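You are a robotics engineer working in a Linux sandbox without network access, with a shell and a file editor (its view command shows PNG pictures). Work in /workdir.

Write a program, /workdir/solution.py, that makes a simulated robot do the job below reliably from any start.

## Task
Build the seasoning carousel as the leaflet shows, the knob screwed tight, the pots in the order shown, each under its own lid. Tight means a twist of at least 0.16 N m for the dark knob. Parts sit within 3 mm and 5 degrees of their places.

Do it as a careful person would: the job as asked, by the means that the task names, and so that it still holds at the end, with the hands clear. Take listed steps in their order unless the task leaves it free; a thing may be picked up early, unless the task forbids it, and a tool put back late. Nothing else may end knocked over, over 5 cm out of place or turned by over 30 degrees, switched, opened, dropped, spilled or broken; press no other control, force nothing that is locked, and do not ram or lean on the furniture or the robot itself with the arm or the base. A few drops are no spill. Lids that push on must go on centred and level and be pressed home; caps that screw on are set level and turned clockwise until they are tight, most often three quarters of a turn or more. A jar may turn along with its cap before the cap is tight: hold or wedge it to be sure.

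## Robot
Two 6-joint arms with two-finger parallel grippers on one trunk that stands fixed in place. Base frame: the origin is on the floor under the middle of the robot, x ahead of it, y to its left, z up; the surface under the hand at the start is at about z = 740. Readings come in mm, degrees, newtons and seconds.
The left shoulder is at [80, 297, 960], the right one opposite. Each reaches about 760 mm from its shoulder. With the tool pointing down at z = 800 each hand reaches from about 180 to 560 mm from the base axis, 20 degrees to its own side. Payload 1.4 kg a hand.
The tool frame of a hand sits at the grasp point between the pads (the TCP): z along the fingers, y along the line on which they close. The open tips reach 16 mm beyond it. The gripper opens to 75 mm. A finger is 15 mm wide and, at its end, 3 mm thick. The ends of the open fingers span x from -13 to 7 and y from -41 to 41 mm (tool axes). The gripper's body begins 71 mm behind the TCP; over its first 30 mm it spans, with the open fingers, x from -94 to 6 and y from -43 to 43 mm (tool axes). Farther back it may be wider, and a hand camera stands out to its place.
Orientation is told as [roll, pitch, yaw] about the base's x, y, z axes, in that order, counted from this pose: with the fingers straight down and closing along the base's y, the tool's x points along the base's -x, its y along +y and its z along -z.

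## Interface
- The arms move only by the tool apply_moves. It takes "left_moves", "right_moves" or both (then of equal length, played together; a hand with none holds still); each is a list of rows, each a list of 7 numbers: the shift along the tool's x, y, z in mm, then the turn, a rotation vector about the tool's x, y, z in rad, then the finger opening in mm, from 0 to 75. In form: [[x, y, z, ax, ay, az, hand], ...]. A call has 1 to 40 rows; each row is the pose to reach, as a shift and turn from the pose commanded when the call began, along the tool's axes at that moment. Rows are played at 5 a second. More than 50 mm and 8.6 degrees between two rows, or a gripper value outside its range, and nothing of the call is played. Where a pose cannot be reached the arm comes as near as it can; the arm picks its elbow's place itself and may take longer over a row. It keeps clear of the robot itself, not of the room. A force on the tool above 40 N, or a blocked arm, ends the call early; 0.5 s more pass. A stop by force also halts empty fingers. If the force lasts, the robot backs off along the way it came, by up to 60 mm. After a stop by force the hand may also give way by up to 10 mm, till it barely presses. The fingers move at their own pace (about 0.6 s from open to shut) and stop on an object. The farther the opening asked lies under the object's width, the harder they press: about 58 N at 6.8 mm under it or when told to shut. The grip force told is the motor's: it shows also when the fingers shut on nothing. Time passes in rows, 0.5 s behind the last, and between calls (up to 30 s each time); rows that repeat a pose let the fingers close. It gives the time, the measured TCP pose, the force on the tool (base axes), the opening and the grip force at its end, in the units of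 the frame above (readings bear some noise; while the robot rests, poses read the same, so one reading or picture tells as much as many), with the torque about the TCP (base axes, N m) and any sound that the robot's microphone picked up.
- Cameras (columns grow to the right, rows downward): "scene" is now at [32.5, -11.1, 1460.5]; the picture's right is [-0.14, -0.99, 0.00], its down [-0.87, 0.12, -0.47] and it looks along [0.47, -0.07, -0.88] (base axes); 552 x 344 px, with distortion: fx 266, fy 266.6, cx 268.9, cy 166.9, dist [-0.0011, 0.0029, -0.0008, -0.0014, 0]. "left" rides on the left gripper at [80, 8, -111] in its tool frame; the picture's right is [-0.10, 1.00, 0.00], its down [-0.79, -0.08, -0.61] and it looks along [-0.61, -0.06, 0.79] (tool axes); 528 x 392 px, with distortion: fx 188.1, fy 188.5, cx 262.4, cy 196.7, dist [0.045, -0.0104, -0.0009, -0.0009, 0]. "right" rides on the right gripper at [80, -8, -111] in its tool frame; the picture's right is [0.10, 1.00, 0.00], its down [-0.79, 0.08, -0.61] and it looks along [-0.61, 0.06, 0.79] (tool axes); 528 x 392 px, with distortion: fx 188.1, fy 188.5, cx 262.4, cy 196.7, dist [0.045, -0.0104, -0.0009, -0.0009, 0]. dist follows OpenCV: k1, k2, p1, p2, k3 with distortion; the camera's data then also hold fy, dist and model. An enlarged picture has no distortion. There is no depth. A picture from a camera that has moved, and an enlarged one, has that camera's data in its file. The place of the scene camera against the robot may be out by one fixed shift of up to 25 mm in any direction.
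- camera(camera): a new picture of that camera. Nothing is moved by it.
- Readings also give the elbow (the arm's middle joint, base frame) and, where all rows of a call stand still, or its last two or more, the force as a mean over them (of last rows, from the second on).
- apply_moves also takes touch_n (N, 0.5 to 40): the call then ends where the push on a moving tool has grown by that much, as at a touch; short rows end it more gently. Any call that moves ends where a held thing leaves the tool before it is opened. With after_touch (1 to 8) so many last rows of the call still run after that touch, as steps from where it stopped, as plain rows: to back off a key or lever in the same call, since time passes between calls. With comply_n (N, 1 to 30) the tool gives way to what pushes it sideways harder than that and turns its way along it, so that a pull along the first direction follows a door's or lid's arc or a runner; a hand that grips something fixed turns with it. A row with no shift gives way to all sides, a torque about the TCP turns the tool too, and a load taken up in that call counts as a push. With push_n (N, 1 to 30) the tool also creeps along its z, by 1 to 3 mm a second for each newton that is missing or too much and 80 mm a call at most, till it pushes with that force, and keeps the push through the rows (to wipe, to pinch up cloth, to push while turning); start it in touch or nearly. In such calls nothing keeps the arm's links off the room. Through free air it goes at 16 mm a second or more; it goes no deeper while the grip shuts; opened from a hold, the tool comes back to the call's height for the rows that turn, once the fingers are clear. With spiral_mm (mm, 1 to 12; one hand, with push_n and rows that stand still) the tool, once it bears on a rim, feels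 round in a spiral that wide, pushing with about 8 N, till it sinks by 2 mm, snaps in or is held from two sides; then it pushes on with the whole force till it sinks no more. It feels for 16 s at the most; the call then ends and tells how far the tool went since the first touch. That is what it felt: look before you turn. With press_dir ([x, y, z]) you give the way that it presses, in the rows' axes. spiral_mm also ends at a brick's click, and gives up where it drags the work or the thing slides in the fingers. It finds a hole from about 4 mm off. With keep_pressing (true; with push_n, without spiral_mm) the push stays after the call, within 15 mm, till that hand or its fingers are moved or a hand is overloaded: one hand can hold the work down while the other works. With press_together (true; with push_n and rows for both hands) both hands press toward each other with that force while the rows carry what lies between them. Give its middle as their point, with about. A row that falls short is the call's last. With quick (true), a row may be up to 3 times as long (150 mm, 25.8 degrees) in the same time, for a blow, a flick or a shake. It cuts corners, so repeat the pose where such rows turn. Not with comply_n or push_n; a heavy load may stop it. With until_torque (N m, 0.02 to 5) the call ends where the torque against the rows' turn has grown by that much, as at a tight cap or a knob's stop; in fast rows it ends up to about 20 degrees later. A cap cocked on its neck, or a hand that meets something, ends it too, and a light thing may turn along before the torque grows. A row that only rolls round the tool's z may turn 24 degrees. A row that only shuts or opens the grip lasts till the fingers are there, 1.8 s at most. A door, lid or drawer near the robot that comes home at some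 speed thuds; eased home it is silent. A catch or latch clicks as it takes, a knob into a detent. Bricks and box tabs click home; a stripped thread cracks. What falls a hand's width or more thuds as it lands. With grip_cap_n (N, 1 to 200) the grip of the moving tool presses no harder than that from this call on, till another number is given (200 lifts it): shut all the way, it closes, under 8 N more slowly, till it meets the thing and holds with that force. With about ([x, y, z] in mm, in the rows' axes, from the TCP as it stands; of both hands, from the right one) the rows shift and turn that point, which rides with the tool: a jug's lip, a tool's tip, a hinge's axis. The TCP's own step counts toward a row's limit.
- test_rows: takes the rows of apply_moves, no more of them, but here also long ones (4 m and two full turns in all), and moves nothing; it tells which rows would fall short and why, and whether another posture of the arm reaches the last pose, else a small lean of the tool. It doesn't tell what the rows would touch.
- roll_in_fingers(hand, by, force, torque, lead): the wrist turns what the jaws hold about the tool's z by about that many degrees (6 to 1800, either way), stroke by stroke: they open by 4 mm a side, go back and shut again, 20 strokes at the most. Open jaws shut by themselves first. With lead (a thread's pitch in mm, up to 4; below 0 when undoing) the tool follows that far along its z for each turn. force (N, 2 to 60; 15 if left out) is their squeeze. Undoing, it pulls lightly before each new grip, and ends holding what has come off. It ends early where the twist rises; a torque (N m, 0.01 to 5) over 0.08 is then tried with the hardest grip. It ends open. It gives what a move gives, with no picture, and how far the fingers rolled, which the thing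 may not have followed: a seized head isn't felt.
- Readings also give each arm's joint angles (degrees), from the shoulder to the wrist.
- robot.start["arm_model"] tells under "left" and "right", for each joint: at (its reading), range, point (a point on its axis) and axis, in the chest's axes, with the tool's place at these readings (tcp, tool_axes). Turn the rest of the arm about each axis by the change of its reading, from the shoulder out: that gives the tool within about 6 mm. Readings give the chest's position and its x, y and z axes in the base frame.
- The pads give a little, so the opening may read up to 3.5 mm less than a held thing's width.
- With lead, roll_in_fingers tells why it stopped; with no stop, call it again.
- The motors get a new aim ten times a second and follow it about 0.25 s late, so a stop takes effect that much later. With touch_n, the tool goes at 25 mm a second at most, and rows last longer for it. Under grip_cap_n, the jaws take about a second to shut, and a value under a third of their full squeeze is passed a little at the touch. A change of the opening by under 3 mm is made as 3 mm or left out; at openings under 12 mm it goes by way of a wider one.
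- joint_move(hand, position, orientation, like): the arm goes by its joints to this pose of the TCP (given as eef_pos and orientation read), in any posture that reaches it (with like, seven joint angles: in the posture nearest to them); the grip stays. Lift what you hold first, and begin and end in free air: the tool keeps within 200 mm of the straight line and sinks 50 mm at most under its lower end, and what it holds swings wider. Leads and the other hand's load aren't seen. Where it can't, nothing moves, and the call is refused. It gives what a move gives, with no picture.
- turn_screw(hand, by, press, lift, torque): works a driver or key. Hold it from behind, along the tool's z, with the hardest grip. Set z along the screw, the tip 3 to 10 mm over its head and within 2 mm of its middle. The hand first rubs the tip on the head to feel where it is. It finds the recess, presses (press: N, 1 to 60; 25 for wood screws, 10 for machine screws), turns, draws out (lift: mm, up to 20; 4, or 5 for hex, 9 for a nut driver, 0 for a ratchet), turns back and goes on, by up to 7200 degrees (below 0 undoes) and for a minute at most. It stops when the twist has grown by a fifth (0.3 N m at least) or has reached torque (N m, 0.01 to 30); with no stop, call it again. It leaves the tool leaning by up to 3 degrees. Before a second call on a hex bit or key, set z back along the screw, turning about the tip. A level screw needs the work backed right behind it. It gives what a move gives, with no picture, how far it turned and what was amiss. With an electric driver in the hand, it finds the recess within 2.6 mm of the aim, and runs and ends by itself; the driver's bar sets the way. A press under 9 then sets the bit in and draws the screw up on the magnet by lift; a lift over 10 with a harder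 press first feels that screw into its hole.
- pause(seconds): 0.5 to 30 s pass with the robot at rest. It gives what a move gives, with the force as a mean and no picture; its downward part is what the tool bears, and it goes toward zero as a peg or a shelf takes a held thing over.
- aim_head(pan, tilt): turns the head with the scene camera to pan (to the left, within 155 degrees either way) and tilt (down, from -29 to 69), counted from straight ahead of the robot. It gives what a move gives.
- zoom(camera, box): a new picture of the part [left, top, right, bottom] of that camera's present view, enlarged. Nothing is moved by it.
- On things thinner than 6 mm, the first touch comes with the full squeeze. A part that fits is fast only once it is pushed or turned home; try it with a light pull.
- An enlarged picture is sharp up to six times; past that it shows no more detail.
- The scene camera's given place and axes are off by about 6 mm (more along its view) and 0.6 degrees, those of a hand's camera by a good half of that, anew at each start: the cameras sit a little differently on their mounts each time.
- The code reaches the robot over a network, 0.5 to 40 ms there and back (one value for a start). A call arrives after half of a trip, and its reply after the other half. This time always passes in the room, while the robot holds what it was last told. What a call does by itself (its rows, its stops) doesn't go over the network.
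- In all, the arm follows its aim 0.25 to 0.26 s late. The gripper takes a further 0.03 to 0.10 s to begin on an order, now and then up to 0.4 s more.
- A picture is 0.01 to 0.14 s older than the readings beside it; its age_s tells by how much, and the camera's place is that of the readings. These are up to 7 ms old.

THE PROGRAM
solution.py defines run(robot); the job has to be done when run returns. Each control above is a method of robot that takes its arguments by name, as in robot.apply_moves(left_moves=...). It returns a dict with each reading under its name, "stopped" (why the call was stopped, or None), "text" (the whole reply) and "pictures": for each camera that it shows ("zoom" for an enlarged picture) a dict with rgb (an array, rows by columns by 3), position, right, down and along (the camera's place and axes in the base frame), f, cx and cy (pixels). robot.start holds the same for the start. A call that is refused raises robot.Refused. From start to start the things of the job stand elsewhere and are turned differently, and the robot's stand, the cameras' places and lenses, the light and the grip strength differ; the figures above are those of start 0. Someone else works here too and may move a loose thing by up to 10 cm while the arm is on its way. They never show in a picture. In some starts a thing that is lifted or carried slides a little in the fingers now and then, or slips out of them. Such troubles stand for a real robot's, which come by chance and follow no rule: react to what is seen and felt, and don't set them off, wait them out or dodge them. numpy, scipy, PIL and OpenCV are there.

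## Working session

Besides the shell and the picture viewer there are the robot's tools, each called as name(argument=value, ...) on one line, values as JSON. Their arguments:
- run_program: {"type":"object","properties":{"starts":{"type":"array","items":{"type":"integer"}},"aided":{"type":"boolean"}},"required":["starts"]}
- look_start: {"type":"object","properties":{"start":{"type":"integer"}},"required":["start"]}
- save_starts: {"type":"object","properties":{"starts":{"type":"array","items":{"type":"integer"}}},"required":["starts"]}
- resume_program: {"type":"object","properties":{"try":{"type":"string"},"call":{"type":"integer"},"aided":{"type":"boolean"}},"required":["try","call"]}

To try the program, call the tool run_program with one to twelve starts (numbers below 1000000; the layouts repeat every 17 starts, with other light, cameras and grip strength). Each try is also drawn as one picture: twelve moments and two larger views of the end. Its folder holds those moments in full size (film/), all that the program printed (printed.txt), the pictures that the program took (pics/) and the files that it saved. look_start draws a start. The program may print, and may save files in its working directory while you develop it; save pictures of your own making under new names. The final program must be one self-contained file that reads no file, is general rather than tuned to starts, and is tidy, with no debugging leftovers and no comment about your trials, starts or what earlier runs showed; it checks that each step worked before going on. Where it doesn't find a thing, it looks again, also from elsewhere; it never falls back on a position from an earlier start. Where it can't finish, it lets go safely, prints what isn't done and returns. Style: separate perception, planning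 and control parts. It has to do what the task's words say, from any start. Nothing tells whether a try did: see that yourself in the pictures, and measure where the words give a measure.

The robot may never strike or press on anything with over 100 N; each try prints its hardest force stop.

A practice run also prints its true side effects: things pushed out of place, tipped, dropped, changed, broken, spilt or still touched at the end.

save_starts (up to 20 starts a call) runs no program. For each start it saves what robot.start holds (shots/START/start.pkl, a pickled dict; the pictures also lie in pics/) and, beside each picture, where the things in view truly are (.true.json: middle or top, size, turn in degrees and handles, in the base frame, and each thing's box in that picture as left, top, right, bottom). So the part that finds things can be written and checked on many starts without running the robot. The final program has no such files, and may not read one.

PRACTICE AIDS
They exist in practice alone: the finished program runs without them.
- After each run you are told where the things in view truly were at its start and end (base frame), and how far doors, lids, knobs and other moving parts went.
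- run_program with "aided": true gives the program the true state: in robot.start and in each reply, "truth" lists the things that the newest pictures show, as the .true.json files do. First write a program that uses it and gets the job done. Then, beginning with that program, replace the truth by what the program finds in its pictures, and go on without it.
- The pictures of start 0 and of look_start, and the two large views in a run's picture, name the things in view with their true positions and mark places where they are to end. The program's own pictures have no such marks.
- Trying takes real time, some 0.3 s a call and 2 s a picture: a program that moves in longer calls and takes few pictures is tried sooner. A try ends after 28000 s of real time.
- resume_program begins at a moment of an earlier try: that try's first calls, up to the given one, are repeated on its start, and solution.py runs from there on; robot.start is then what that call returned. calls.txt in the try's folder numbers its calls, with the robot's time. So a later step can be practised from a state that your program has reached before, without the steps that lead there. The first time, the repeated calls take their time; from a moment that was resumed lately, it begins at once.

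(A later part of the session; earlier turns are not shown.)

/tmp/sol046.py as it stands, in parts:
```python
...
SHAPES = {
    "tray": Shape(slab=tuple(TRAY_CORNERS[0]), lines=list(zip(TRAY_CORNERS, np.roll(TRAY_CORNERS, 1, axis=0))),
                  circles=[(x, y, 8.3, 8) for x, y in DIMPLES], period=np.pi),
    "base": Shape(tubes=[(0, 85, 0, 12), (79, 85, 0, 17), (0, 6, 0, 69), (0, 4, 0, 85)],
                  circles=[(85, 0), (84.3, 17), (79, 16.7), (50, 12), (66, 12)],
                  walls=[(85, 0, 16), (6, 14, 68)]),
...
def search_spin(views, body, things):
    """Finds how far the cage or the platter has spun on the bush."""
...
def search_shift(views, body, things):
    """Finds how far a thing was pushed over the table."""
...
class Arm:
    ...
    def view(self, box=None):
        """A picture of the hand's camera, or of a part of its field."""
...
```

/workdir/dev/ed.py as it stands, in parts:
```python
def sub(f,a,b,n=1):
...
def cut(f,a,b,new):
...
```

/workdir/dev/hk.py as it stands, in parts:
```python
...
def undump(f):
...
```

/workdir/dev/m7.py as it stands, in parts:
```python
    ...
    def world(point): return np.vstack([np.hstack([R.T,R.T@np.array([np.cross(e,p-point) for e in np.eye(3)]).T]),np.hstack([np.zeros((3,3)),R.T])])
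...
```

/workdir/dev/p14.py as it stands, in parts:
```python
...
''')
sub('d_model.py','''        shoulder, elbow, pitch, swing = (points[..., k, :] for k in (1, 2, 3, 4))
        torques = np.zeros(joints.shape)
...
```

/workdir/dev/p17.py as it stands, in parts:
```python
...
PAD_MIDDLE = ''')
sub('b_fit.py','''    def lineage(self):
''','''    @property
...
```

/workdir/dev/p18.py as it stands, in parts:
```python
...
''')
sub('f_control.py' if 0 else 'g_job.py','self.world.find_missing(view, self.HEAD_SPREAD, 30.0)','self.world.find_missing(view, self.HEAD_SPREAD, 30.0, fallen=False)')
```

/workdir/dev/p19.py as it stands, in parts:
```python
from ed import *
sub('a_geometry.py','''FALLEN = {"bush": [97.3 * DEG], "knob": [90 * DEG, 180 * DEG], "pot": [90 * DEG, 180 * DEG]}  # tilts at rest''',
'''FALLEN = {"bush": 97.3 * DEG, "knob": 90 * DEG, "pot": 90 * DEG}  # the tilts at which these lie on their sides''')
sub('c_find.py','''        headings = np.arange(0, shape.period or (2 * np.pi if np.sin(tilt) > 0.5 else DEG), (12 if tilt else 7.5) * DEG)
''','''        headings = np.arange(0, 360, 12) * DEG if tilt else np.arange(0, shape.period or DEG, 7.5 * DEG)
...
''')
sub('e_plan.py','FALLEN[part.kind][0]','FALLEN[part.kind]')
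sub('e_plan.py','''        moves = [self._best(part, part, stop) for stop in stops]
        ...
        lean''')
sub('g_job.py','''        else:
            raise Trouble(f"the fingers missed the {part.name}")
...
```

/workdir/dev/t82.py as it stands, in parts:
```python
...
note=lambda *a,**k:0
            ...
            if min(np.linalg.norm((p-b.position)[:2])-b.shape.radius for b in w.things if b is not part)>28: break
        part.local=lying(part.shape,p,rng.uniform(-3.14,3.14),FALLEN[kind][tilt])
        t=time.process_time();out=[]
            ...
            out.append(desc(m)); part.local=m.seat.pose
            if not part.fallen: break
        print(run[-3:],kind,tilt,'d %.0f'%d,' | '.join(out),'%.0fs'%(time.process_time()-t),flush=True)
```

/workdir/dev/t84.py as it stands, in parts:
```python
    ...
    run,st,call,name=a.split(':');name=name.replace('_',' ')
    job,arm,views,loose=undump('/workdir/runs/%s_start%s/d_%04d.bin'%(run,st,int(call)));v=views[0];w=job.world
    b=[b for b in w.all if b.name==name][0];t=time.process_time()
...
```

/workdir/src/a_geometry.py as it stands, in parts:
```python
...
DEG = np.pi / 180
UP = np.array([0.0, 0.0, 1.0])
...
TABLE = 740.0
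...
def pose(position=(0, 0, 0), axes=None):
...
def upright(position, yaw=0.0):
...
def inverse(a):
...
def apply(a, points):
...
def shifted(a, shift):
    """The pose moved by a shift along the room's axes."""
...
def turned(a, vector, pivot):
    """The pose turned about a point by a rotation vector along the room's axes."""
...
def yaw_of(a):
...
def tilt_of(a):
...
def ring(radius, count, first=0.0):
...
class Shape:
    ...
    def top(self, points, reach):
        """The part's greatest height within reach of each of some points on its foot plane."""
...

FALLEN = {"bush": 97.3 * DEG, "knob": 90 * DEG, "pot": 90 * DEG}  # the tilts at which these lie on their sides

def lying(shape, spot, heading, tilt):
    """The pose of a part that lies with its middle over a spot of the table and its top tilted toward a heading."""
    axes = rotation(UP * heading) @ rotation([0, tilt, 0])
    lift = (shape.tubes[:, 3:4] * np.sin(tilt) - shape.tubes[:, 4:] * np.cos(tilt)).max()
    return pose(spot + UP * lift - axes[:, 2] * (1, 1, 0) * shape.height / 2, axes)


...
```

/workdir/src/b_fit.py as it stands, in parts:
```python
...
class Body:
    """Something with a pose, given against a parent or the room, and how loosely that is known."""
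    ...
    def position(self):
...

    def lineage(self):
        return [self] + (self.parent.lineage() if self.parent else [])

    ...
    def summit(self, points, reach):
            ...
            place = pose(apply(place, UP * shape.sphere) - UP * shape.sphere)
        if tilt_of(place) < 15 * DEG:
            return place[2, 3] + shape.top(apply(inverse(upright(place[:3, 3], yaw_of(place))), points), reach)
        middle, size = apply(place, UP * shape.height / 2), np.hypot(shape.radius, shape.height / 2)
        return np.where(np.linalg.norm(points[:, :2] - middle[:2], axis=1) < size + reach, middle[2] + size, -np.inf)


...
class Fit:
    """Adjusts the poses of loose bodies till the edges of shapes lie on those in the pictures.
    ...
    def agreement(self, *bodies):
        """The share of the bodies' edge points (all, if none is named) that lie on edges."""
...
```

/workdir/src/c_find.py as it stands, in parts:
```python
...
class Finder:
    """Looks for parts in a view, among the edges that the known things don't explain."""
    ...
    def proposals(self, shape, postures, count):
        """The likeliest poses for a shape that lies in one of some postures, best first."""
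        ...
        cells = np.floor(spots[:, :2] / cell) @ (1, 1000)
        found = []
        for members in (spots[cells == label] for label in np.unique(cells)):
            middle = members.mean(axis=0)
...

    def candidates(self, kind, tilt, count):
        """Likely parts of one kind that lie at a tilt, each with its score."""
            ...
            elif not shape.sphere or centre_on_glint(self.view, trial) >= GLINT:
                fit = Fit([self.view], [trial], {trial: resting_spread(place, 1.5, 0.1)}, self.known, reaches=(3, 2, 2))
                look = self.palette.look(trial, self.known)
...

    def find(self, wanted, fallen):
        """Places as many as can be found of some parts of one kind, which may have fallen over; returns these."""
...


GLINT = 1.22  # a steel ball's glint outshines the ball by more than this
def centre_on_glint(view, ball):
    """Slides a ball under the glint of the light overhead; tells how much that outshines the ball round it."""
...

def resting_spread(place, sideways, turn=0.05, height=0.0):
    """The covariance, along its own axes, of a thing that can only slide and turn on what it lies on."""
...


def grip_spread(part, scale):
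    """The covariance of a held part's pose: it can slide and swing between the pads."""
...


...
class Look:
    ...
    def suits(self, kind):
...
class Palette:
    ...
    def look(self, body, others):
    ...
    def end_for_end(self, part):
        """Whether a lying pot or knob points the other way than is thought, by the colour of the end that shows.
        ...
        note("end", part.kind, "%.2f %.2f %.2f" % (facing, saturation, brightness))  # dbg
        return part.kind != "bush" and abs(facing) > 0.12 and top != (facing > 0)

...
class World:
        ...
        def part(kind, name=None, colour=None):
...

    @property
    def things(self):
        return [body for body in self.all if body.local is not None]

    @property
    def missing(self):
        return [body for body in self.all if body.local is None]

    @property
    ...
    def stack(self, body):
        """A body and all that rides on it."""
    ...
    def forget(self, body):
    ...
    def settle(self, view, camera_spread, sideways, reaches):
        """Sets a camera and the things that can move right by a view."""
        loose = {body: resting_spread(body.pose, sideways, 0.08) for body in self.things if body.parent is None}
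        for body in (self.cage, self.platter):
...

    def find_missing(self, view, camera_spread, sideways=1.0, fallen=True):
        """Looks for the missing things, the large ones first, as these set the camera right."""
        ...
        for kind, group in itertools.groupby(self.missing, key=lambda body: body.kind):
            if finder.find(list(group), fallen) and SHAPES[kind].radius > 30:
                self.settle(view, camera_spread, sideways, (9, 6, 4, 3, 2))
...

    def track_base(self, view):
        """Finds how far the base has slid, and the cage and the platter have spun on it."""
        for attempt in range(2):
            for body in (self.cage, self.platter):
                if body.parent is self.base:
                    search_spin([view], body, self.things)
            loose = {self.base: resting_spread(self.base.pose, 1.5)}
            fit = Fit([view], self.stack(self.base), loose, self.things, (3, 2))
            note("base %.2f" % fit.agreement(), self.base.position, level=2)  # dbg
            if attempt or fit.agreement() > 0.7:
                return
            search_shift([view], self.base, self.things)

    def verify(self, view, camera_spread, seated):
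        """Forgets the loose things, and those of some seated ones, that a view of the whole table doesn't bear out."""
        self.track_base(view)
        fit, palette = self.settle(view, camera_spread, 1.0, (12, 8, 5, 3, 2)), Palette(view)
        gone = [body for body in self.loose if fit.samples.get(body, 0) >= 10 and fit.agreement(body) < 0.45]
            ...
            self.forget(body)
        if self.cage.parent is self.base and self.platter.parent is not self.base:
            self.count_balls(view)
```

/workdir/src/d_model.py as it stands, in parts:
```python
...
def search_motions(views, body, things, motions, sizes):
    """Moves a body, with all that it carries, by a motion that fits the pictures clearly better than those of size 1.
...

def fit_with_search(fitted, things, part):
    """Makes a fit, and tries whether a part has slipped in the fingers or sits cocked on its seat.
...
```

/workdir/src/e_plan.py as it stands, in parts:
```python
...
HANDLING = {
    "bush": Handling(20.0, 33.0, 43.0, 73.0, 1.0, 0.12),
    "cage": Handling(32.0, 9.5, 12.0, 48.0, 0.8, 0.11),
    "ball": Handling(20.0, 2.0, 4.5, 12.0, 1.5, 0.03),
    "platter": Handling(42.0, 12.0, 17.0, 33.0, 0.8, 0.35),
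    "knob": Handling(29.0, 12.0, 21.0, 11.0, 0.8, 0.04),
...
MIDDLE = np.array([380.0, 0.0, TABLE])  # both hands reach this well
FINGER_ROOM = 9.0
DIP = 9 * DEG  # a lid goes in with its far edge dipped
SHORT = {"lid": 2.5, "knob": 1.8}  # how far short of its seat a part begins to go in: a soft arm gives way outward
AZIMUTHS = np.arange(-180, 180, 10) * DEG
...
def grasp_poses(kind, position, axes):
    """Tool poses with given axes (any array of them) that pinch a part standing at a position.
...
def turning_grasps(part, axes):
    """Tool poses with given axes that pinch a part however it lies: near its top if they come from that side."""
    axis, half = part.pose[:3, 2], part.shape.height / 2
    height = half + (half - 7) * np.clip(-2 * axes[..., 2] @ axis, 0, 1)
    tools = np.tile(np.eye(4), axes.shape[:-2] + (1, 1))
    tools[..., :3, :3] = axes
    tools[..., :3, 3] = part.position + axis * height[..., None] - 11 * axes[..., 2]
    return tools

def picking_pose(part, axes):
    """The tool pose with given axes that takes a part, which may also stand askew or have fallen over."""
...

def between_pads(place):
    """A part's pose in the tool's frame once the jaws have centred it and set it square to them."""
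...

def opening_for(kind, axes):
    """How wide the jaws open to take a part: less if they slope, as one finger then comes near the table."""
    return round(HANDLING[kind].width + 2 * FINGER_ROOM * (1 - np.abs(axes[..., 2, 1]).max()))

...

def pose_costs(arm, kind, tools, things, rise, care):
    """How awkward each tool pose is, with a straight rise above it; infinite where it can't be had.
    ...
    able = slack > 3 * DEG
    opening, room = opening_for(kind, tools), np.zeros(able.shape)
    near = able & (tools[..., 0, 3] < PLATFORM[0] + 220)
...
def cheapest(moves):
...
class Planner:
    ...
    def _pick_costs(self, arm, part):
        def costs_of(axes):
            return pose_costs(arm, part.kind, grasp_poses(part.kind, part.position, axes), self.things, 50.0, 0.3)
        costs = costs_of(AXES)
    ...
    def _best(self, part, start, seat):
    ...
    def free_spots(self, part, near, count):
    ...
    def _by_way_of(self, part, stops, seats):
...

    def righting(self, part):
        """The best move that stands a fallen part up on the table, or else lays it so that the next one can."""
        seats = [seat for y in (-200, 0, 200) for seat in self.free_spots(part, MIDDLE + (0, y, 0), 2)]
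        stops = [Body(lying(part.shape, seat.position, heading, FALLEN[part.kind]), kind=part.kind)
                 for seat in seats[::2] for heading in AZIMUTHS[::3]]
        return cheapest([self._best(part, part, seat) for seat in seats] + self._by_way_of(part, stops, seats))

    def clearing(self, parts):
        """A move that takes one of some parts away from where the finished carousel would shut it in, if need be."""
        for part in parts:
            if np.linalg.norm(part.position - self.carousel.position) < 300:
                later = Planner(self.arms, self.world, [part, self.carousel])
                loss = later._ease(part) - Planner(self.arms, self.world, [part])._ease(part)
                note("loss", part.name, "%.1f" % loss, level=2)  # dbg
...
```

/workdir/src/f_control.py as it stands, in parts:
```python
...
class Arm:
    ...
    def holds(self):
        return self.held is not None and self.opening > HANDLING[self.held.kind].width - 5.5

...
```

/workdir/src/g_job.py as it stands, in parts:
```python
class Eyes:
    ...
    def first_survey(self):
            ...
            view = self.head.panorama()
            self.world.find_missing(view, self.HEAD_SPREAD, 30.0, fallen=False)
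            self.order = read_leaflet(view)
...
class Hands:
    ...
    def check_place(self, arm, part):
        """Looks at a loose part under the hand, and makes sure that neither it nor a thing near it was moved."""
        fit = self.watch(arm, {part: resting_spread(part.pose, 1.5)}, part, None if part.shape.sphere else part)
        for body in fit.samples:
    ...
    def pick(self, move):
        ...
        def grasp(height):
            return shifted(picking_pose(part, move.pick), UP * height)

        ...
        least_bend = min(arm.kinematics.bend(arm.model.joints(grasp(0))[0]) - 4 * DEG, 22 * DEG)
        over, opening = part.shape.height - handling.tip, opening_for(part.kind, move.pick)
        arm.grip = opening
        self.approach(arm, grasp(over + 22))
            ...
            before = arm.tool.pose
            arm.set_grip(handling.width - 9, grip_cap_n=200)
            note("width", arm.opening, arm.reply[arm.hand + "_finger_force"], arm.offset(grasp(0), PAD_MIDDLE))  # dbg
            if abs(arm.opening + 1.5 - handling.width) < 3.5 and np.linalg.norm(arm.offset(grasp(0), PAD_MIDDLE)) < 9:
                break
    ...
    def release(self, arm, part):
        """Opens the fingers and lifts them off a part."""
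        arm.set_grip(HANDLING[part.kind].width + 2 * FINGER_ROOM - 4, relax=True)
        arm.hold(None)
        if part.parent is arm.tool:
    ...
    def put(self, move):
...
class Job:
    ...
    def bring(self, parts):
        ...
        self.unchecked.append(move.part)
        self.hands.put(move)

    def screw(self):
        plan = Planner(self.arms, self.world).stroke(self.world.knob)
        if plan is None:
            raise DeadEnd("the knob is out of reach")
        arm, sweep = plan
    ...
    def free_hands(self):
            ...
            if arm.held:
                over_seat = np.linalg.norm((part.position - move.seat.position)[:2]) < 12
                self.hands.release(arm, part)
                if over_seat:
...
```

View /workdir/pics/a.png

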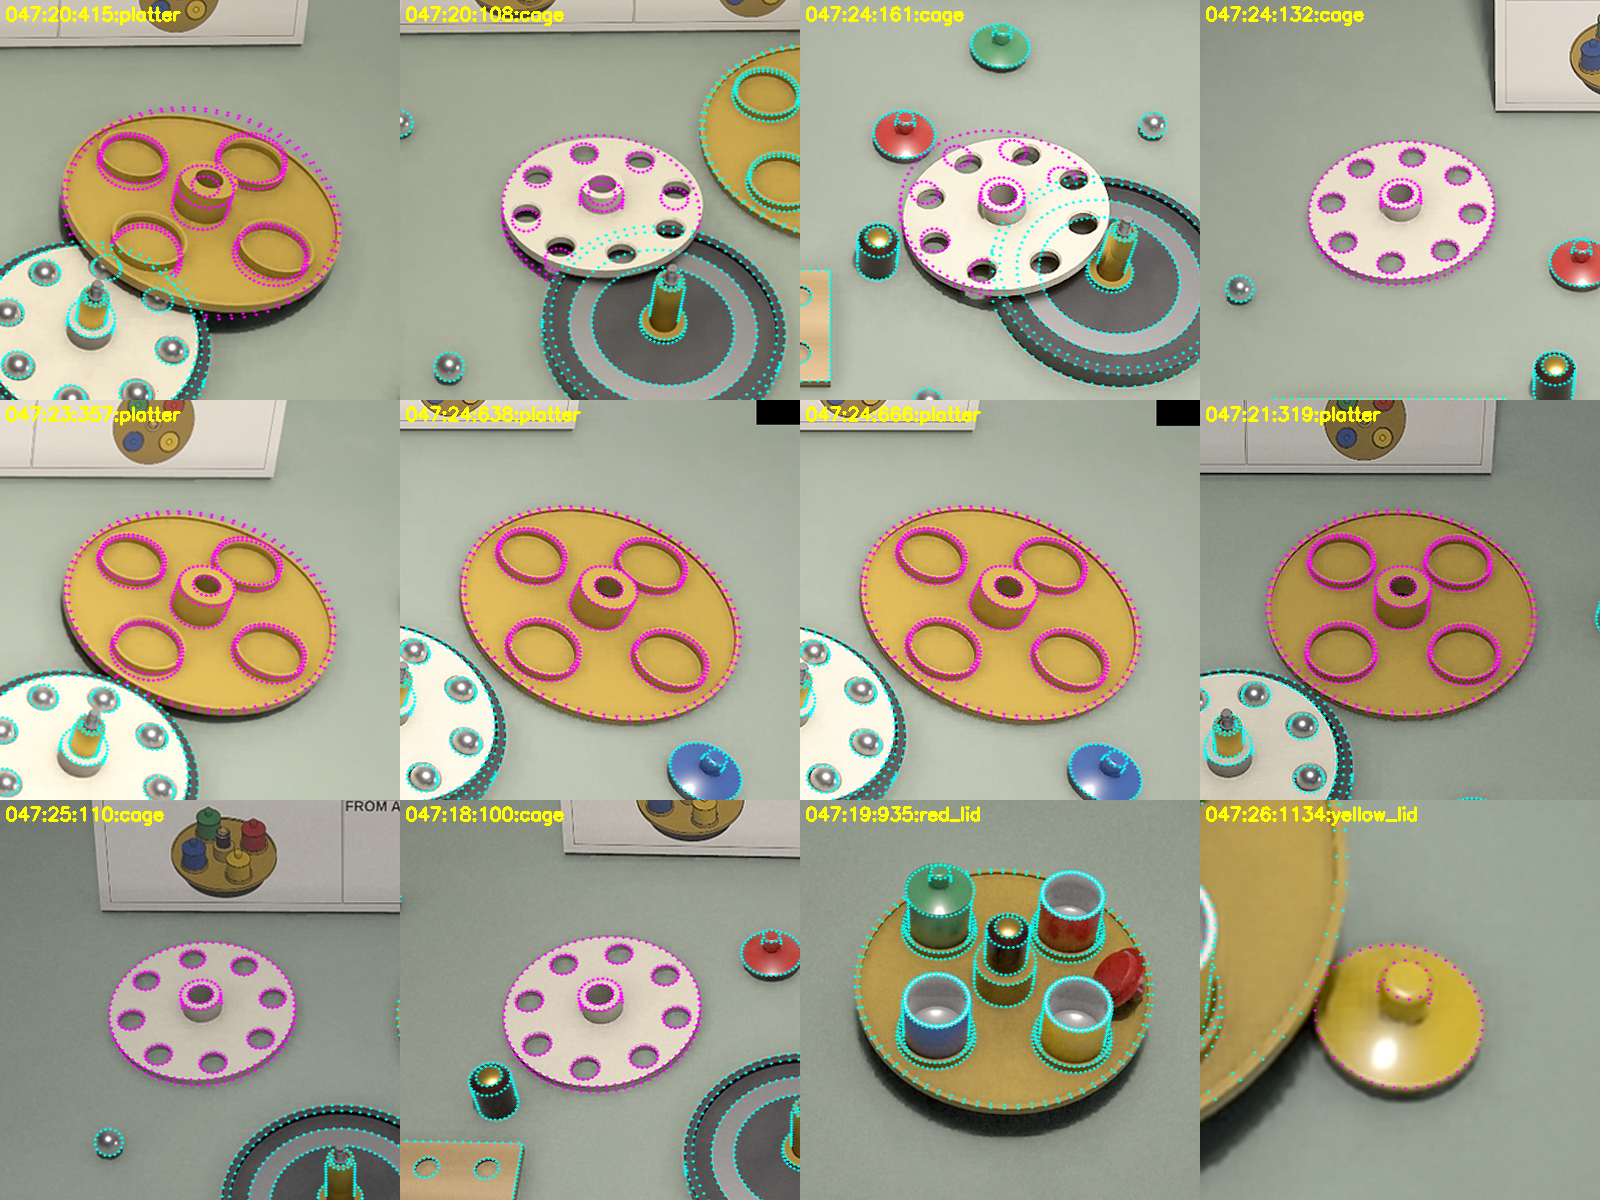

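```bash
cd /workdir/dev && grep -n "resting_spread" ../src/*.py | cut -c1-170; cat > p20.py <<'EOF'
from ed import *
sub('a_geometry.py','''FALLEN = {"bush": 97.3 * DEG, "knob": 90 * DEG, "pot": 90 * DEG}  # the tilts at which these lie on their sides''',
'''FALLEN = {"bush": 97.3 * DEG, "knob": 90 * DEG, "pot": 90 * DEG, "lid": 132 * DEG}  # their tilts when fallen over''')
sub('b_fit.py','''    def lineage(self):
''','''    @property
    def perched(self):
        """Whether a loose part rests on something else than the bare table."""
        resting = lying(self.shape, UP * TABLE, 0.0, FALLEN[self.kind] if self.fallen else 0.0)
        return not self.shape.sphere and abs(self.position[2] - resting[2, 3]) > 0.1

    def lineage(self):
''')
sub('a_geometry.py','''    lift = (shape.tubes[:, 3:4] * np.sin(tilt) - shape.tubes[:, 4:] * np.cos(tilt)).max()
''','''    lift = (shape.tubes[:, 3:4] * np.sin(tilt) - shape.tubes[:, 4:] * np.cos(tilt)).max(initial=0)
''')
sub('b_fit.py','''        if tilt_of(place) < 15 * DEG:
            return place[2, 3] + shape.top(apply(inverse(upright(place[:3, 3], yaw_of(place))), points), reach)
''','''        if tilt_of(place) < 25 * DEG:
            local = apply(inverse(upright(place[:3, 3], yaw_of(place))), points)
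            return place[2, 3] + shape.top(local, reach) + np.minimum(local[:, :2] @ place[2, :2], 0.5 * shape.radius)
''')
cut('c_find.py','def resting_spread(','def grip_spread','''def resting_spread(body, sideways, turn=0.05):
    """The covariance, along its own axes, of a loose thing: it can slide and turn, and lean if it is perched."""
    own, give = np.kron(np.eye(2), body.pose[:3, :3].T), 3.0 * body.perched
    lean = give / body.shape.radius
    return own @ np.diag(np.square([max(sideways, give)] * 2 + [give, lean, lean, turn])) @ own.T


''')
sub('c_find.py','resting_spread(place, 1.5, 0.1)','resting_spread(trial, 1.5, 0.1)')
sub('c_find.py','resting_spread(body.pose,','resting_spread(body,')
sub('c_find.py','resting_spread(self.base.pose,','resting_spread(self.base,')
sub('g_job.py','resting_spread(part.pose,','resting_spread(part,',0)
sub('d_model.py','''def fit_with_search(''','''def search_lean(view, part, things):
    """Finds how a part leans that was taken to lie flat, but has one side up on something."""
    radius, middle = part.shape.radius, apply(part.pose, UP * part.shape.height / 2)
    sight = view.camera.position - middle
    steps = np.arange(-3, 4) * (1.2 + radius / 45)
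    spins = np.array([-3, 0, 3]) * DEG if part.shape.period else [0.0]
    motions, sizes = [np.eye(4)], [0.0]
    for tilt, (x, y), spin in itertools.product(np.arange(5, 26, 5) * DEG, ring(1, 12), spins):
        tilted = turned(np.eye(4), (tilt * x, tilt * y, spin), middle)
        tilted = shifted(tilted, sight / sight[2] * radius * np.sin(tilt))
        motions += [shifted(tilted, (*shift, 0)) for shift in itertools.product(steps, steps)]
        sizes += [tilt / (3 * DEG)] * len(steps) ** 2
    return search_motions([view], part, things, np.array(motions), np.array(sizes))


def fit_with_search(''')
EOF
python p20.py; cat tools.py | head -20; cat > t85.py <<'EOF'
from hk import *
for a in sys.argv[1:]:
    run,st,call,name=a.split(':');name=name.replace('_',' ')
    job,arm,views,loose=undump('/workdir/runs/%s_start%s/d_%04d.bin'%(run,st,int(call)));v=views[0];w=job.world
    b=[b for b in w.all if b.name==name][0]
    f=Finder(v,w.things);shape=b.shape;print(a)
    for tilt in (0,FALLEN[b.kind]):
        postures=[lying(shape,0.0,h,tilt) if tilt else upright((0,0,0),h) for h in (np.arange(0,360,12)*DEG if tilt else [0])]
        for score,place in f.proposals(shape,postures,11):
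            t=Body(place,kind=b.kind);p0=t.position.copy();per=t.perched
            if not per and score<.4: continue
            if per: search_lean(v,t,w.things+[t])
            fit=Fit([v],[t],{t:resting_spread(t,1.5,.1)},w.things,(3,2,2));look=f.palette.look(t,w.things)
            print('  ',round(tilt/DEG),p0,'%.2f'%score,'->',t.position,'tilt %.0f agr %.2f n %d'%(tilt_of(t.pose)/DEG,fit.agreement(),fit.samples.get(t,0)),look and (look.colour,look.suits(b.kind)))
EOF
OMP_NUM_THREADS=1 python t85.py 047:17:686:green_pot 047:18:684:green_pot 047:19:935:red_lid 047:25:755:green_lid 047:23:847:green_lid | grep -v searched
```

```text
../src/c_find.py:95:                fit = Fit([self.view], [trial], {trial: resting_spread(place, 1.5, 0.1)}, self.known, reaches=(3, 2, 2))
../src/c_find.py:137:def resting_spread(place, sideways, turn=0.05, height=0.0):
../src/c_find.py:311:        loose = {body: resting_spread(body.pose, sideways, 0.08) for body in self.things if body.parent is None}
../src/c_find.py:344:            loose = {self.base: resting_spread(self.base.pose, 1.5)}
../src/g_job.py:154:        fit = self.watch(arm, {part: resting_spread(part.pose, 1.5)}, part, None if part.shape.sphere else part)
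../src/g_job.py:273:            self.eyes.look(arm, {part: resting_spread(part.pose, 2.5)})
import pickle,json,sys,time,glob,os
exec(''.join(open(f).read() for f in sorted(glob.glob('/workdir/src/*.py'))))
np.set_printoptions(precision=2,suppress=True,linewidth=200)
def cam_pose(p): return pose(p['position'],np.c_[p['right'],p['down'],p['along']])
def read_pose(r,h):
    a,b,c=np.radians(r[h+'_orientation'])
    return pose(r[h+'_eef_pos'],rotation([0,0,c])@rotation([0,b,0])@rotation([a,0,0])@TOOL_DOWN)
def load(run):
    st,log=pickle.load(open(f'runs/{run}/log.pkl','rb'))
    out=[];last=st
    for n,k,r in log:
        if 'time_s' in r: last=r
        for c,p in r['pictures'].items(): out.append((k.get('camera',c),c,p,last))
    return st,out
def draw(v,bodies,scale=1.5,gamma=0.6,spacing=2.5):
    im=(255*(v.image/255.)**gamma).astype(np.uint8)[...,::-1].copy()
    im[v.covered>0,0]=np.minimum(im[v.covered>0,0].astype(int)+50,255)
    im=cv2.resize(im,None,fx=scale,fy=scale,interpolation=cv2.INTER_CUBIC)
    for b in bodies:
        P,_=visible_outline(v,b,bodies,spacing)
047:17:686:green_pot
   0 [512.    -4.5  777.42] 0.46 -> [505.19  -2.38 779.73] tilt 12 agr 0.95 n 104 ('green', np.True_)
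   0 [432.5   -7.5  783.72] 0.26 -> [432.67  -7.65 784.15] tilt 1 agr 0.59 n 112 ('yellow', np.True_)
   90 [626.49 682.16 762.4 ] 0.45 -> [626.78 682.23 762.4 ] tilt 90 agr 0.65 n 96 ('blue', np.False_)
   90 [506.7   16.38 799.82] 0.44 -> [506.29  17.31 800.27] tilt 90 agr 0.52 n 106 ('green', np.True_)
   90 [483.5   -4.5  799.82] 0.44 -> [488.74  -2.46 803.69] tilt 98 agr 0.75 n 72 ('green', np.True_)
   90 [456.01 183.47 762.4 ] 0.44 -> [456.56 181.52 762.4 ] tilt 90 agr 0.43 n 104 ('green', np.False_)
   90 [590.49 644.66 762.4 ] 0.42 -> [590.8  644.81 762.4 ] tilt 90 agr 0.50 n 96 ('blue', np.False_)
   90 [836.7    1.62 762.4 ] 0.42 -> [837.27   1.29 762.4 ] tilt 90 agr 0.57 n 82 ('green', np.False_)
   90 [ 830.8  -211.38  762.4 ] 0.42 -> [ 830.49 -210.81  762.4 ] tilt 90 agr 0.27 n 82 ('green', np.False_)
   90 [458.49 -17.53 806.12] 0.42 -> [461.81 -12.49 812.58] tilt 97 agr 0.38 n 110 ('yellow', np.True_)
   90 [441.5   86.81 806.12] 0.41 -> [437.65  80.56 814.73] tilt 98 agr 0.48 n 113 ('yellow', np.True_)
   90 [509.8  -26.88 799.82] 0.41 -> [514.02 -24.82 802.41] tilt 90 agr 0.52 n 88 ('green', np.True_)
   90 [ 478.3  -103.38  762.4 ] 0.41 -> [ 478.44 -101.79  762.4 ] tilt 90 agr 0.29 n 85 ('green', np.False_)
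047:18:684:green_pot
   0 [432.5  -51.   783.91] 0.27 -> [432.09 -51.7  786.17] tilt 3 agr 0.59 n 114 ('yellow', np.True_)
   0 [548.   -69.   777.61] 0.27 -> [544.23 -56.23 787.72] tilt 21 agr 0.54 n 104 ('green', np.True_)
   0 [437.    36.   783.91] 0.26 -> [435.95  36.36 783.1 ] tilt 3 agr 0.52 n 113 ('yellow', np.True_)
   90 [587.49 590.66 762.4 ] 0.46 -> [587.08 590.96 762.4 ] tilt 90 agr 0.49 n 99 ('blue', np.False_)
   90 [455.49 -64.03 806.31] 0.45 -> [454.15 -60.64 810.66] tilt 92 agr 0.51 n 113 ('yellow', np.True_)
   90 [461.49  43.03 806.31] 0.39 -> [454.29  38.32 809.65] tilt 95 agr 0.44 n 113 ('yellow', np.True_)
   90 [441.5   32.81 803.01] 0.37 -> [441.56  36.09 816.89] tilt 102 agr 0.48 n 116 ('yellow', np.True_)
047:19:935:red_lid
   0 [ 549.5  -135.    776.46] 0.28 -> [ 550.38 -134.02  776.92] tilt 4 agr 0.38 n 42 ('red', np.True_)
   132 [ 844.72 -192.    763.9 ] 0.45 -> [ 844.27 -192.29  763.9 ] tilt 132 agr 0.48 n 40 ('green', np.False_)
   132 [844.72 -75.   763.9 ] 0.44 -> [844.72 -76.09 763.9 ] tilt 132 agr 0.35 n 39 ('green', np.False_)
   132 [588.22 568.5  763.9 ] 0.44 -> [587.72 568.48 763.9 ] tilt 132 agr 0.48 n 57 ('green', np.False_)
   132 [844.72  60.   763.9 ] 0.43 -> [845.18  59.53 763.9 ] tilt 132 agr 0.44 n 40 ('green', np.False_)
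   132 [ 835.72 -109.5   763.9 ] 0.43 -> [ 834.52 -109.41  763.9 ] tilt 132 agr 0.44 n 40 ('green', np.False_)
   132 [844.72  33.   763.9 ] 0.43 -> [845.34  33.03 763.9 ] tilt 132 agr 0.45 n 40 ('green', np.False_)
   132 [455.33 -14.66 763.9 ] 0.42 -> [456.78 -15.51 763.9 ] tilt 132 agr 0.48 n 53 ('green', np.False_)
   132 [ 537.34 -128.28  800.36] 0.41 -> [ 537.17 -127.83  800.43] tilt 133 agr 0.57 n 45 ('red', np.True_)
   132 [556.72 711.   763.9 ] 0.41 -> [555.8  710.02 763.9 ] tilt 132 agr 0.50 n 58 ('green', np.False_)
   132 [835.72 -31.5  763.9 ] 0.41 -> [834.53 -31.47 763.9 ] tilt 132 agr 0.40 n 39 ('green', np.False_)
   132 [556.72 664.5  763.9 ] 0.41 -> [556.3 664.5 763.9] tilt 132 agr 0.40 n 58 ('green', np.False_)
047:25:755:green_lid
   132 [ 561.07 -200.66  763.9 ] 0.57 -> [ 560.92 -200.3   763.9 ] tilt 132 agr 0.86 n 55 ('green', np.True_)
   132 [834.83 114.34 763.9 ] 0.49 -> [834.95 114.61 763.9 ] tilt 132 agr 0.44 n 43 ('yellow', np.False_)
   132 [811.72 129.   763.9 ] 0.49 -> [812.31 129.   763.9 ] tilt 132 agr 0.47 n 41 ('green', np.False_)
   132 [ 565.72 -657.    763.9 ] 0.46 -> [ 564.71 -656.47  763.9 ] tilt 132 agr 0.57 n 57 ('red', np.False_)
   132 [ 564.22 -717.    763.9 ] 0.45 -> [ 563.92 -716.87  763.9 ] tilt 132 agr 0.66 n 57 ('blue', np.False_)
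   132 [811.72 -66.   763.9 ] 0.45 -> [812.09 -66.   763.9 ] tilt 132 agr 0.45 n 40 ('green', np.False_)
   132 [811.72 -33.   763.9 ] 0.44 -> [812.17 -33.65 763.9 ] tilt 132 agr 0.51 n 41 ('green', np.False_)
   132 [ 811.72 -171.    763.9 ] 0.44 -> [ 812.   -170.98  763.9 ] tilt 132 agr 0.50 n 40 ('green', np.False_)
   132 [ 568.49 -686.12  763.9 ] 0.44 -> [ 568.43 -685.24  763.9 ] tilt 132 agr 0.55 n 51 ('blue', np.False_)
   132 [813.22  22.5  763.9 ] 0.43 -> [812.41  22.79 763.9 ] tilt 132 agr 0.49 n 41 ('green', np.False_)
   132 [ 811.72 -144.    763.9 ] 0.43 -> [ 811.8  -145.06  763.9 ] tilt 132 agr 0.50 n 40 ('green', np.False_)
047:23:847:green_lid
   0 [540.5  -94.5  779.76] 0.42 -> [540.27 -94.89 779.88] tilt 4 agr 0.55 n 49 ('yellow', np.True_)
   132 [571.72 483.   763.9 ] 0.50 -> [571.49 483.08 763.9 ] tilt 132 agr 0.38 n 58 ('red', np.False_)
   132 [571.72 457.5  763.9 ] 0.49 -> [571.27 457.34 763.9 ] tilt 132 agr 0.35 n 57 ('red', np.False_)
   132 [538.49 644.12 763.9 ] 0.49 -> [537.48 643.7  763.9 ] tilt 132 agr 0.40 n 62 ('green', np.False_)
   132 [ 836.33 -105.34  763.9 ] 0.48 -> [ 836.91 -104.51  763.9 ] tilt 132 agr 0.60 n 43 ('yellow', np.False_)
   132 [571.72 427.5  763.9 ] 0.46 -> [570.72 426.47 763.9 ] tilt 132 agr 0.42 n 57 ('yellow', np.False_)
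   132 [ 443.84 -126.09  763.9 ] 0.46 -> [ 445.29 -127.74  763.9 ] tilt 132 agr 0.38 n 53 ('green', np.False_)
   132 [ 811.72 -237.    763.9 ] 0.46 -> [ 811.63 -237.39  763.9 ] tilt 132 agr 0.40 n 40 ('green', np.False_)
   132 [538.49 687.62 763.9 ] 0.45 -> [539.09 687.83 763.9 ] tilt 132 agr 0.30 n 62 ('green', np.False_)
   132 [538.49 612.62 763.9 ] 0.45 -> [539.48 612.31 763.9 ] tilt 132 agr 0.29 n 60 ('green', np.False_)
   132 [813.22 -57.   763.9 ] 0.45 -> [813.8  -57.31 763.9 ] tilt 132 agr 0.46 n 41 ('green', np.False_)
   132 [ 813.22 -372.    763.9 ] 0.45 -> [ 813.08 -372.95  763.9 ] tilt 132 agr 0.52 n 42 ('green', np.False_)
```

```bash
cd /workdir/dev && sed -i 's/f.proposals(shape,postures,11)/f.proposals(shape,postures,40 if tilt else 11)/; s/if not per and score<.4: continue/l=f.palette.look(t,w.things)\n            if not l or not l.suits(b.kind) or l.colour!=b.colour: continue/' t85.py && OMP_NUM_THREADS=1 python t85.py 047:17:686:green_pot 047:18:684:green_pot 047:19:935:red_lid 047:25:755:green_lid 047:23:847:green_lid 042:17:181:green_lid 042:21:177:blue_lid | grep -v searched;  grep -v '^#' ../runs/047_start23/log.txt | tail -12 | cut -c1-200; grep -E '^#.*cand' ../runs/047_start23/log.txt | tail -3
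```

```text
047:17:686:green_pot
   0 [512.    -4.5  777.42] 0.46 -> [505.19  -2.38 779.73] tilt 12 agr 0.95 n 104 ('green', np.True_)
   90 [506.7   16.38 799.82] 0.44 -> [506.29  17.31 800.27] tilt 90 agr 0.52 n 106 ('green', np.True_)
   90 [509.8  -26.88 799.82] 0.41 -> [514.02 -24.82 802.41] tilt 90 agr 0.52 n 88 ('green', np.True_)
047:18:684:green_pot
   0 [ 488.  -307.5  740. ] 0.25 -> [ 488.35 -307.59  740.  ] tilt 0 agr 0.31 n 91 ('green', np.True_)
   90 [ 479.8  -155.88  762.4 ] 0.32 -> [ 480.38 -155.05  762.4 ] tilt 90 agr 0.45 n 84 ('green', np.False_)
   90 [530.32 -54.46 800.01] 0.31 -> [528.42 -53.51 806.09] tilt 100 agr 0.88 n 73 ('green', np.True_)
047:19:935:red_lid
   0 [ 549.5  -135.    776.46] 0.28 -> [ 550.38 -134.02  776.92] tilt 4 agr 0.38 n 42 ('red', np.True_)
   132 [ 537.34 -128.28  800.36] 0.41 -> [ 537.17 -127.83  800.43] tilt 133 agr 0.57 n 45 ('red', np.True_)
047:25:755:green_lid
   132 [ 561.07 -200.66  763.9 ] 0.57 -> [ 560.92 -200.3   763.9 ] tilt 132 agr 0.86 n 55 ('green', np.True_)
047:23:847:green_lid
   132 [561.93 -84.34 763.9 ] 0.39 -> [561.55 -84.62 763.9 ] tilt 132 agr 0.43 n 42 ('yellow', np.True_)
042:17:181:green_lid
   0 [ 617. -375.  740.] 0.47 -> [ 617.45 -374.7   740.  ] tilt 0 agr 0.49 n 43 ('green', np.True_)
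   132 [ 602.51 -368.38  763.9 ] 0.75 -> [ 602.42 -367.62  763.9 ] tilt 132 agr 0.72 n 60 ('green', np.True_)
042:21:177:blue_lid
   0 [ 498.5 -201.   740. ] 0.49 -> [ 499.   -201.38  740.  ] tilt 0 agr 0.39 n 49 ('blue', np.True_)
   132 [ 488.51 -198.88  763.9 ] 0.66 -> [ 488.63 -198.43  763.9 ] tilt 132 agr 0.78 n 66 ('blue', np.True_)
 847 1272.7 loose green lid 0.41
 847 1272.7 verify yellow pot 97 0.88 tilt 0.7 True yellow 0.39 0.89
 847 1272.7 verify blue pot 97 0.94 tilt 0.6 True blue 0.20 0.74
 847 1272.7 verify red pot 87 0.87 tilt 0.3 True red 0.34 0.77
 847 1272.7 survey, lost ['green lid'] missing ['green lid']
 850 1283.8 look 0.80 179 |  1.36 [-0.35  1.21 -0.3  -0.11 -0.04 -0.09]
 853 1288.5 look 0.90 74 |  1.14 [ 0.37 -0.61  0.55 -0.09  0.05  0.12]
 856 1292.8 look 0.00 0 |  0.00 [0. 0. 0. 0. 0. 0.]
 858 1294.1 look 0.00 0 |  0.00 [0. 0. 0. 0. 0. 0.]
 860 1295.4 look 0.00 0 |  0.00 [0. 0. 0. 0. 0. 0.]
 864 1300.2 look 0.74 308 |  1.29 [ 0.9   1.36  0.02 -0.17  0.07 -0.09]
 865 1306.7 TROUBLE the green lid is out of reach
#   853 1288.5 candidate lid 0 [ 834.69 -115.56  740.  ] 0.43 0.50 False yellow 0.25 1.10
#   864 1300.2 candidate lid 0 [569.97 -97.13 740.  ] 0.43 0.97 True green 0.77 0.78
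#   864 1300.2 candidate lid 0 [ 816.24 -259.77  740.  ] 0.30 0.61 False green 0.00 1.03
```

```bash
cd /workdir/dev && cat > p21.py <<'EOF'
from ed import *
cut('c_find.py','    def candidates(','    def find(','''    def refine(self, trial, reaches):
        """Fits a part to the view; a large or perched one that fits badly may have one side up on something."""
        def fitted():
            return Fit([self.view], [trial], {trial: resting_spread(trial, 1.5, 0.1)}, self.known, reaches)
        fit = fitted()
        may_lean = fit.agreement() < 0.75 and (trial.perched or trial.shape.radius > 30)
        return fitted() if may_lean and search_lean(self.view, trial, [*self.known, trial]) else fit

    def candidates(self, kind, tilt, count, upset):
        """Likely parts of one kind that lie at a tilt, each with its score."""
        shape = SHAPES[kind]
        headings = np.arange(0, 360, 12) * DEG if tilt else np.arange(0, shape.period or DEG, 7.5 * DEG)
        postures = [lying(shape, 0.0, heading, tilt) if tilt else upright((0, 0, 0), heading) for heading in headings]
        for score, place in self.proposals(shape, postures, count + (40 if tilt else 10) * (shape.radius < 30)):
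            trial = Body(place, kind=kind)
            if shape.radius > 30:
                if score >= 0.5:
                    if upset and kind in ("cage", "platter"):
                        self.refine(trial, (9, 6, 4, 3, 2, 2))
                    yield score, trial
            elif score >= 0.28 + 0.02 * (not tilt) and (not shape.sphere or centre_on_glint(self.view, trial) >= GLINT):
                agreement = self.refine(trial, (3, 2, 2)).agreement()
                look = self.palette.look(trial, self.known)
                note("candidate", kind, round(tilt / DEG), trial.position, "%.2f %.2f" % (score, agreement), look and "%s %s %.2f %.2f" % (look.suits(kind), look.colour, look.coloured, look.brightness), level=2) if agreement > 0.45 and look and look.suits(kind) else 0  # dbg
                if agreement >= (1.15 - score if tilt else 0.55) and look and look.suits(kind):
                    trial.colour = look.colour
                    if tilt and self.palette.end_for_end(trial):
                        trial.local = turned(trial.local, np.pi * UP, apply(trial.local, UP * shape.height / 2))
                    yield score + agreement, trial

'''.replace('0.28 + 0.02 * (not tilt)','0.3'))
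cut('c_find.py','    def find(self','        found = []\n        for _, trial','''    def find(self, wanted, upset):
        """Places as many as can be found of some parts of one kind, and returns these; upset ones may lean or lie."""
        kind = wanted[0].kind
        tilts = [0.0, FALLEN[kind]] if upset and kind in FALLEN else [0.0]
        candidates = [entry for tilt in tilts for entry in self.candidates(kind, tilt, len(wanted), upset)]
''')
sub('c_find.py','sideways=1.0, fallen=True','sideways=1.0, upset=True')
sub('c_find.py','finder.find(list(group), fallen)','finder.find(list(group), upset)')
sub('g_job.py','30.0, fallen=False','30.0, upset=False')
sub('c_find.py','return part.kind != "bush" and abs','return part.kind in ("pot", "knob") and abs')
cut('c_find.py','    def track_base(','    def verify(','''    def track_base(self, view):
        """Finds how far the base has slid, and the cage and the platter have spun on it."""
        def agreement():
            for body in (self.cage, self.platter):
                if body.parent is self.base:
                    search_spin([view], body, self.things)
            loose = {self.base: resting_spread(self.base, 1.5)}
            return Fit([view], self.stack(self.base), loose, self.things, (3, 2)).agreement()
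        if agreement() <= 0.7:
            places = {body: body.local for body in self.stack(self.base)}
            search_shift([view], self.base, self.things)
            note("base searched", self.base.position)  # dbg
            if agreement() < 0.6:
                for body, local in places.items():
                    body.local = local

''')
sub('c_find.py','''        if self.cage.parent is self.base and self.platter.parent is not self.base:
''','''        if self.cage.parent is self.base and self.platter in self.things and not self.platter.perched:
''')
# planning
sub('e_plan.py','''    height = half + (half - 7) * np.clip(-2 * axes[..., 2] @ axis, 0, 1)
''','''    height = half + (half - 7) * np.clip(-2 * axes[..., 2] @ axis, 0, 1)
    if part.kind == "lid":
        height = np.full_like(height, BRIM)
''')
cut('e_plan.py','def picking_pose(','def between_pads','''def picking_poses(part, axes):
    """Tool poses with given axes that take a part; if it stands askew, they lean with it."""
    if part.fallen:
        return turning_grasps(part, axes)
    askew = turned(np.eye(4), np.cross(UP, part.pose[:3, 2]), part.position)
    return askew @ grasp_poses(part.kind, part.position, axes)


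def width_of(part):
    """The width between the pads that hold a part; an upturned lid is taken across its brim."""
    return 2 * part.shape.radius if part.kind == "lid" and part.fallen else HANDLING[part.kind].width


''')
sub('e_plan.py','''SHORT = {''','''BRIM = 8.0  # the height of a lid's brim
TOPPLING = 65 * DEG  # let go at this tilt, a lid falls on its foot
SHORT = {''')
sub('e_plan.py','def opening_for(kind, axes):','def opening_for(part, axes):')
sub('e_plan.py','round(HANDLING[kind].width + 2','round(width_of(part) + 2')
sub('e_plan.py','def pose_costs(arm, kind, tools','def pose_costs(arm, part, tools')
sub('e_plan.py','opening_for(kind, tools)','opening_for(part, tools)')
sub('e_plan.py','pose_costs(arm, part.kind, grasp_poses(part.kind, part.position, axes), self','pose_costs(arm, part, picking_poses(part, axes), self')
sub('e_plan.py','pose_costs(arm, part.kind,','pose_costs(arm, part,',0)
cut('e_plan.py','    def righting(','    def clearing(','''    def righting(self, part):
        """The best move that stands a fallen part up on the table, or else lays it so that the next one can."""
        def tilted(tilt):
            return [Body(lying(part.shape, spot.position, heading, tilt), kind=part.kind)
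                    for spot in spots[::2] for heading in AZIMUTHS[::3]]
        spots = [spot for y in (-200, 0, 200) for spot in self.free_spots(part, MIDDLE + (0, y, 0), 2)]
        seats = tilted(TOPPLING) if part.kind == "lid" else spots
        move = cheapest(self._best(part, part, seat) for seat in seats)
        if move and move.cost < self.RELAY:
            return move
        return cheapest([move] * bool(move) + self._by_way_of(part, tilted(FALLEN[part.kind]), seats))

''')
# control
sub('f_control.py','self.opening > HANDLING[self.held.kind].width - 5.5','self.opening > self.grip + 3.5')
sub('g_job.py','picking_pose(part, move.pick)','picking_poses(part, move.pick)')
sub('g_job.py','''        over, opening = part.shape.height - handling.tip, opening_for(part.kind, move.pick)
''','''        over, width, opening = part.shape.height - handling.tip, width_of(part), opening_for(part, move.pick)
''')
sub('g_job.py','arm.set_grip(handling.width - 9, grip_cap_n=200)','arm.set_grip(width - 9, grip_cap_n=200)')
sub('g_job.py','abs(arm.opening + 1.5 - handling.width)','abs(arm.opening + 1.5 - width)')
sub('g_job.py','''        arm.set_grip(HANDLING[part.kind].width + 2 * FINGER_ROOM - 4, relax=True)
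''','''        arm.set_grip(max(arm.grip + 9 if arm.held else 0, HANDLING[part.kind].width) + 14, relax=True)
''')
sub('g_job.py','''        self.hands.put(move)

''','''        self.hands.put(move)
        if move.part.kind == "lid" and move.seat.fallen:
            world.forget(move.part)
            self.inspect()

''')
sub('g_job.py','[:2]) < 12\n','[:2]) < 30\n')
EOF
python p21.py; sed -i 's/picking_pose(/picking_poses(/; s/FALLEN\[kind\]\[tilt\]/FALLEN[kind]/; s/((.bush.,0),(.pot.,0),(.knob.,0),(.pot.,1))/(("lid",0),("lid",0))/; s/.knob.:w.knob}/"knob":w.knob,"lid":w.lids["red"]}/; s/if not part.fallen: break/if tilt_of(part.pose)<70*DEG: break/' t82.py
OMP_NUM_THREADS=1 python t84.py -q 047:20:415:platter 047:20:108:cage 047:24:161:cage 047:24:132:cage 047:23:357:platter 047:24:638:platter 047:21:348:platter 047:17:686:green_pot 047:18:684:green_pot 047:25:755:green_lid 047:19:935:red_lid 042:21:177:blue_lid & OMP_NUM_THREADS=1 timeout 400 python t82.py 1; wait
```

```text
100 lid 0 d 624 left cost 2.4 pick [ 53.  26. 132.  59.] put [109.  48.  92.  -7.] lie [310. 189.] 4s
047:20:415:platter missing [] [ 625.54 -202.1   757.1 ] tilt 9 agr 0.92 6s
047:20:108:cage missing [] [619.13 -72.55 752.32] tilt 9 agr 0.94 3s
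047:24:161:cage missing [] [ 555.33 -126.31  756.35] tilt 13 agr 0.95 4s
047:24:132:cage missing [] [698.9   88.83 740.  ] tilt 0 agr 0.96 3s
100 lid 0 d 647 left cost 5.1 pick [ 62.   9.  80. -13.] put [64.  7. 90. -1.] lie [ 384. -246.] | right cost 1.3 pick [98. 51. 73. 53.] put [97. -8. 93.  3.] lie [293. 184.] 14s
047:23:357:platter missing [] [ 674.68 -315.72  740.  ] tilt 0 agr 0.56 6s
101 lid 0 d 627 left cost 5.5 pick [ 46.  -0.  74. -38.] put [97. 53. 92. -7.] lie [340. 204.] 11s
101 lid 0 d 620 right cost 3.9 pick [ 55.  22. 138.  77.] put [95. 46. 73. 65.] lie [ 410. -176.] 11s
047:24:638:platter missing [] [ 614.76 -378.09  740.  ] tilt 0 agr 0.91 19s
114 lid 0 d 631 right cost 1.8 pick [ 64.  13.  56. -43.] put [ 80.  54. 106. -60.] lie [ 479. -198.] 4s
047:21:348:platter missing [] [512.1   53.5  761.31] tilt 2 agr 0.61 7s
114 lid 0 d 649 right cost 5.9 pick [55. 24. 72. 98.] put [137. -48.  80.  -2.] lie [353.  49.] 10s
047:17:686:green_pot missing [] [503.75  -2.41 781.48] tilt 12 agr 0.98 21s
116 lid 0 d 458 right cost 4.5 pick [88. 31. 91. 10.] put [128.  13.  91.  12.] lie [ 364. -210.] | right cost 1.2 pick [91. 56. 84.  9.] put [126. -35.  79.  -8.] lie [353.  79.] 17s
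116 lid 0 d 500 right cost 1.9 pick [ 64.  50. 119. -80.] put [110.  -5.  81. -10.] lie [353.  79.] 5s
126 lid 0 d 614 right cost 1.2 pick [ 69.   6.  61. -33.] put [98. 52. 89.  5.] lie [ 356. -255.] 5s
047:18:684:green_pot missing ['green pot'] False 18s
126 lid 0 d 575 right cost 4.6 pick [ 63.  27.  83. -18.] put [152. -11.  81. -23.] lie [ 335. -260.] | right cost 1.2 pick [100.  52.  96. -16.] put [86. -9. 89. -3.] lie [383. 184.] 16s
t68 lid 0 d 346 left cost 1.3 pick [83. 60. 80. 29.] put [ 88. -11.  91.  -2.] lie [ 338. -214.] 5s
047:25:755:green_lid missing [] [ 560.93 -200.29  763.9 ] tilt 132 agr 0.86 15s
t68 lid 0 d 381 left cost 1.3 pick [89. 51. 71. 59.] put [83. -5. 91. -2.] lie [ 338. -214.] 5s
t70 lid 0 d 364 right cost 1.4 pick [75. 62. 88.  2.] put [109. -29.  83.  -5.] lie [368. 139.] 5s
t70 lid 0 d 379 right cost 1.5 pick [126.  -1.  64. -41.] put [ 90.  58. 113. -50.] lie [ 374. -183.] 5s
t71 lid 0 d 397 left cost 1.2 pick [125. -29.  62. -28.] put [91. 56. 88.  0.] lie [325. 114.] 4s
t71 lid 0 d 345 right cost 1.3 pick [151. -37.  71. -18.] put [ 81.  60. 103. -31.] lie [ 410. -214.] 4s
047:19:935:red_lid missing ['red lid'] False 22s
t72 lid 0 d 229 left cost 2.5 pick [82.  2. 78.  9.] put [103.  57.  78.  18.] lie [325. 276.] 4s
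t72 lid 0 d 188 right cost 2.5 pick [128.  45.  70.  58.] put [123.  -3.  66. -33.] lie [284.  33.] 4s
t73 lid 0 d 413 right cost 1.7 pick [ 74.  59. 119. -50.] put [86.  7. 90.  3.] lie [323. 169.] 4s
t73 lid 0 d 362 right cost 1.4 pick [125.  10.  37. -73.] put [ 85.  57.  96. -29.] lie [ 395. -169.] 4s
042:21:177:blue_lid missing [] [ 488.59 -198.36  763.9 ] tilt 132 agr 0.78 17s
t74 lid 0 d 548 right cost 1.2 pick [ 96.  -9.  71. -22.] put [114.  46.  80.  30.] lie [ 310. -231.] 5s
t74 lid 0 d 536 right cost 1.4 pick [88.  7. 93.  1.] put [103.  59.  75.  26.] lie [ 310. -231.] 5s
t86 lid 0 d 651 left cost 2.0 pick [ 56.  10. 104.  23.] put [ 97.  55. 102. -31.] lie [350. 199.] 4s
t86 lid 0 d 741 NONE 10s
```

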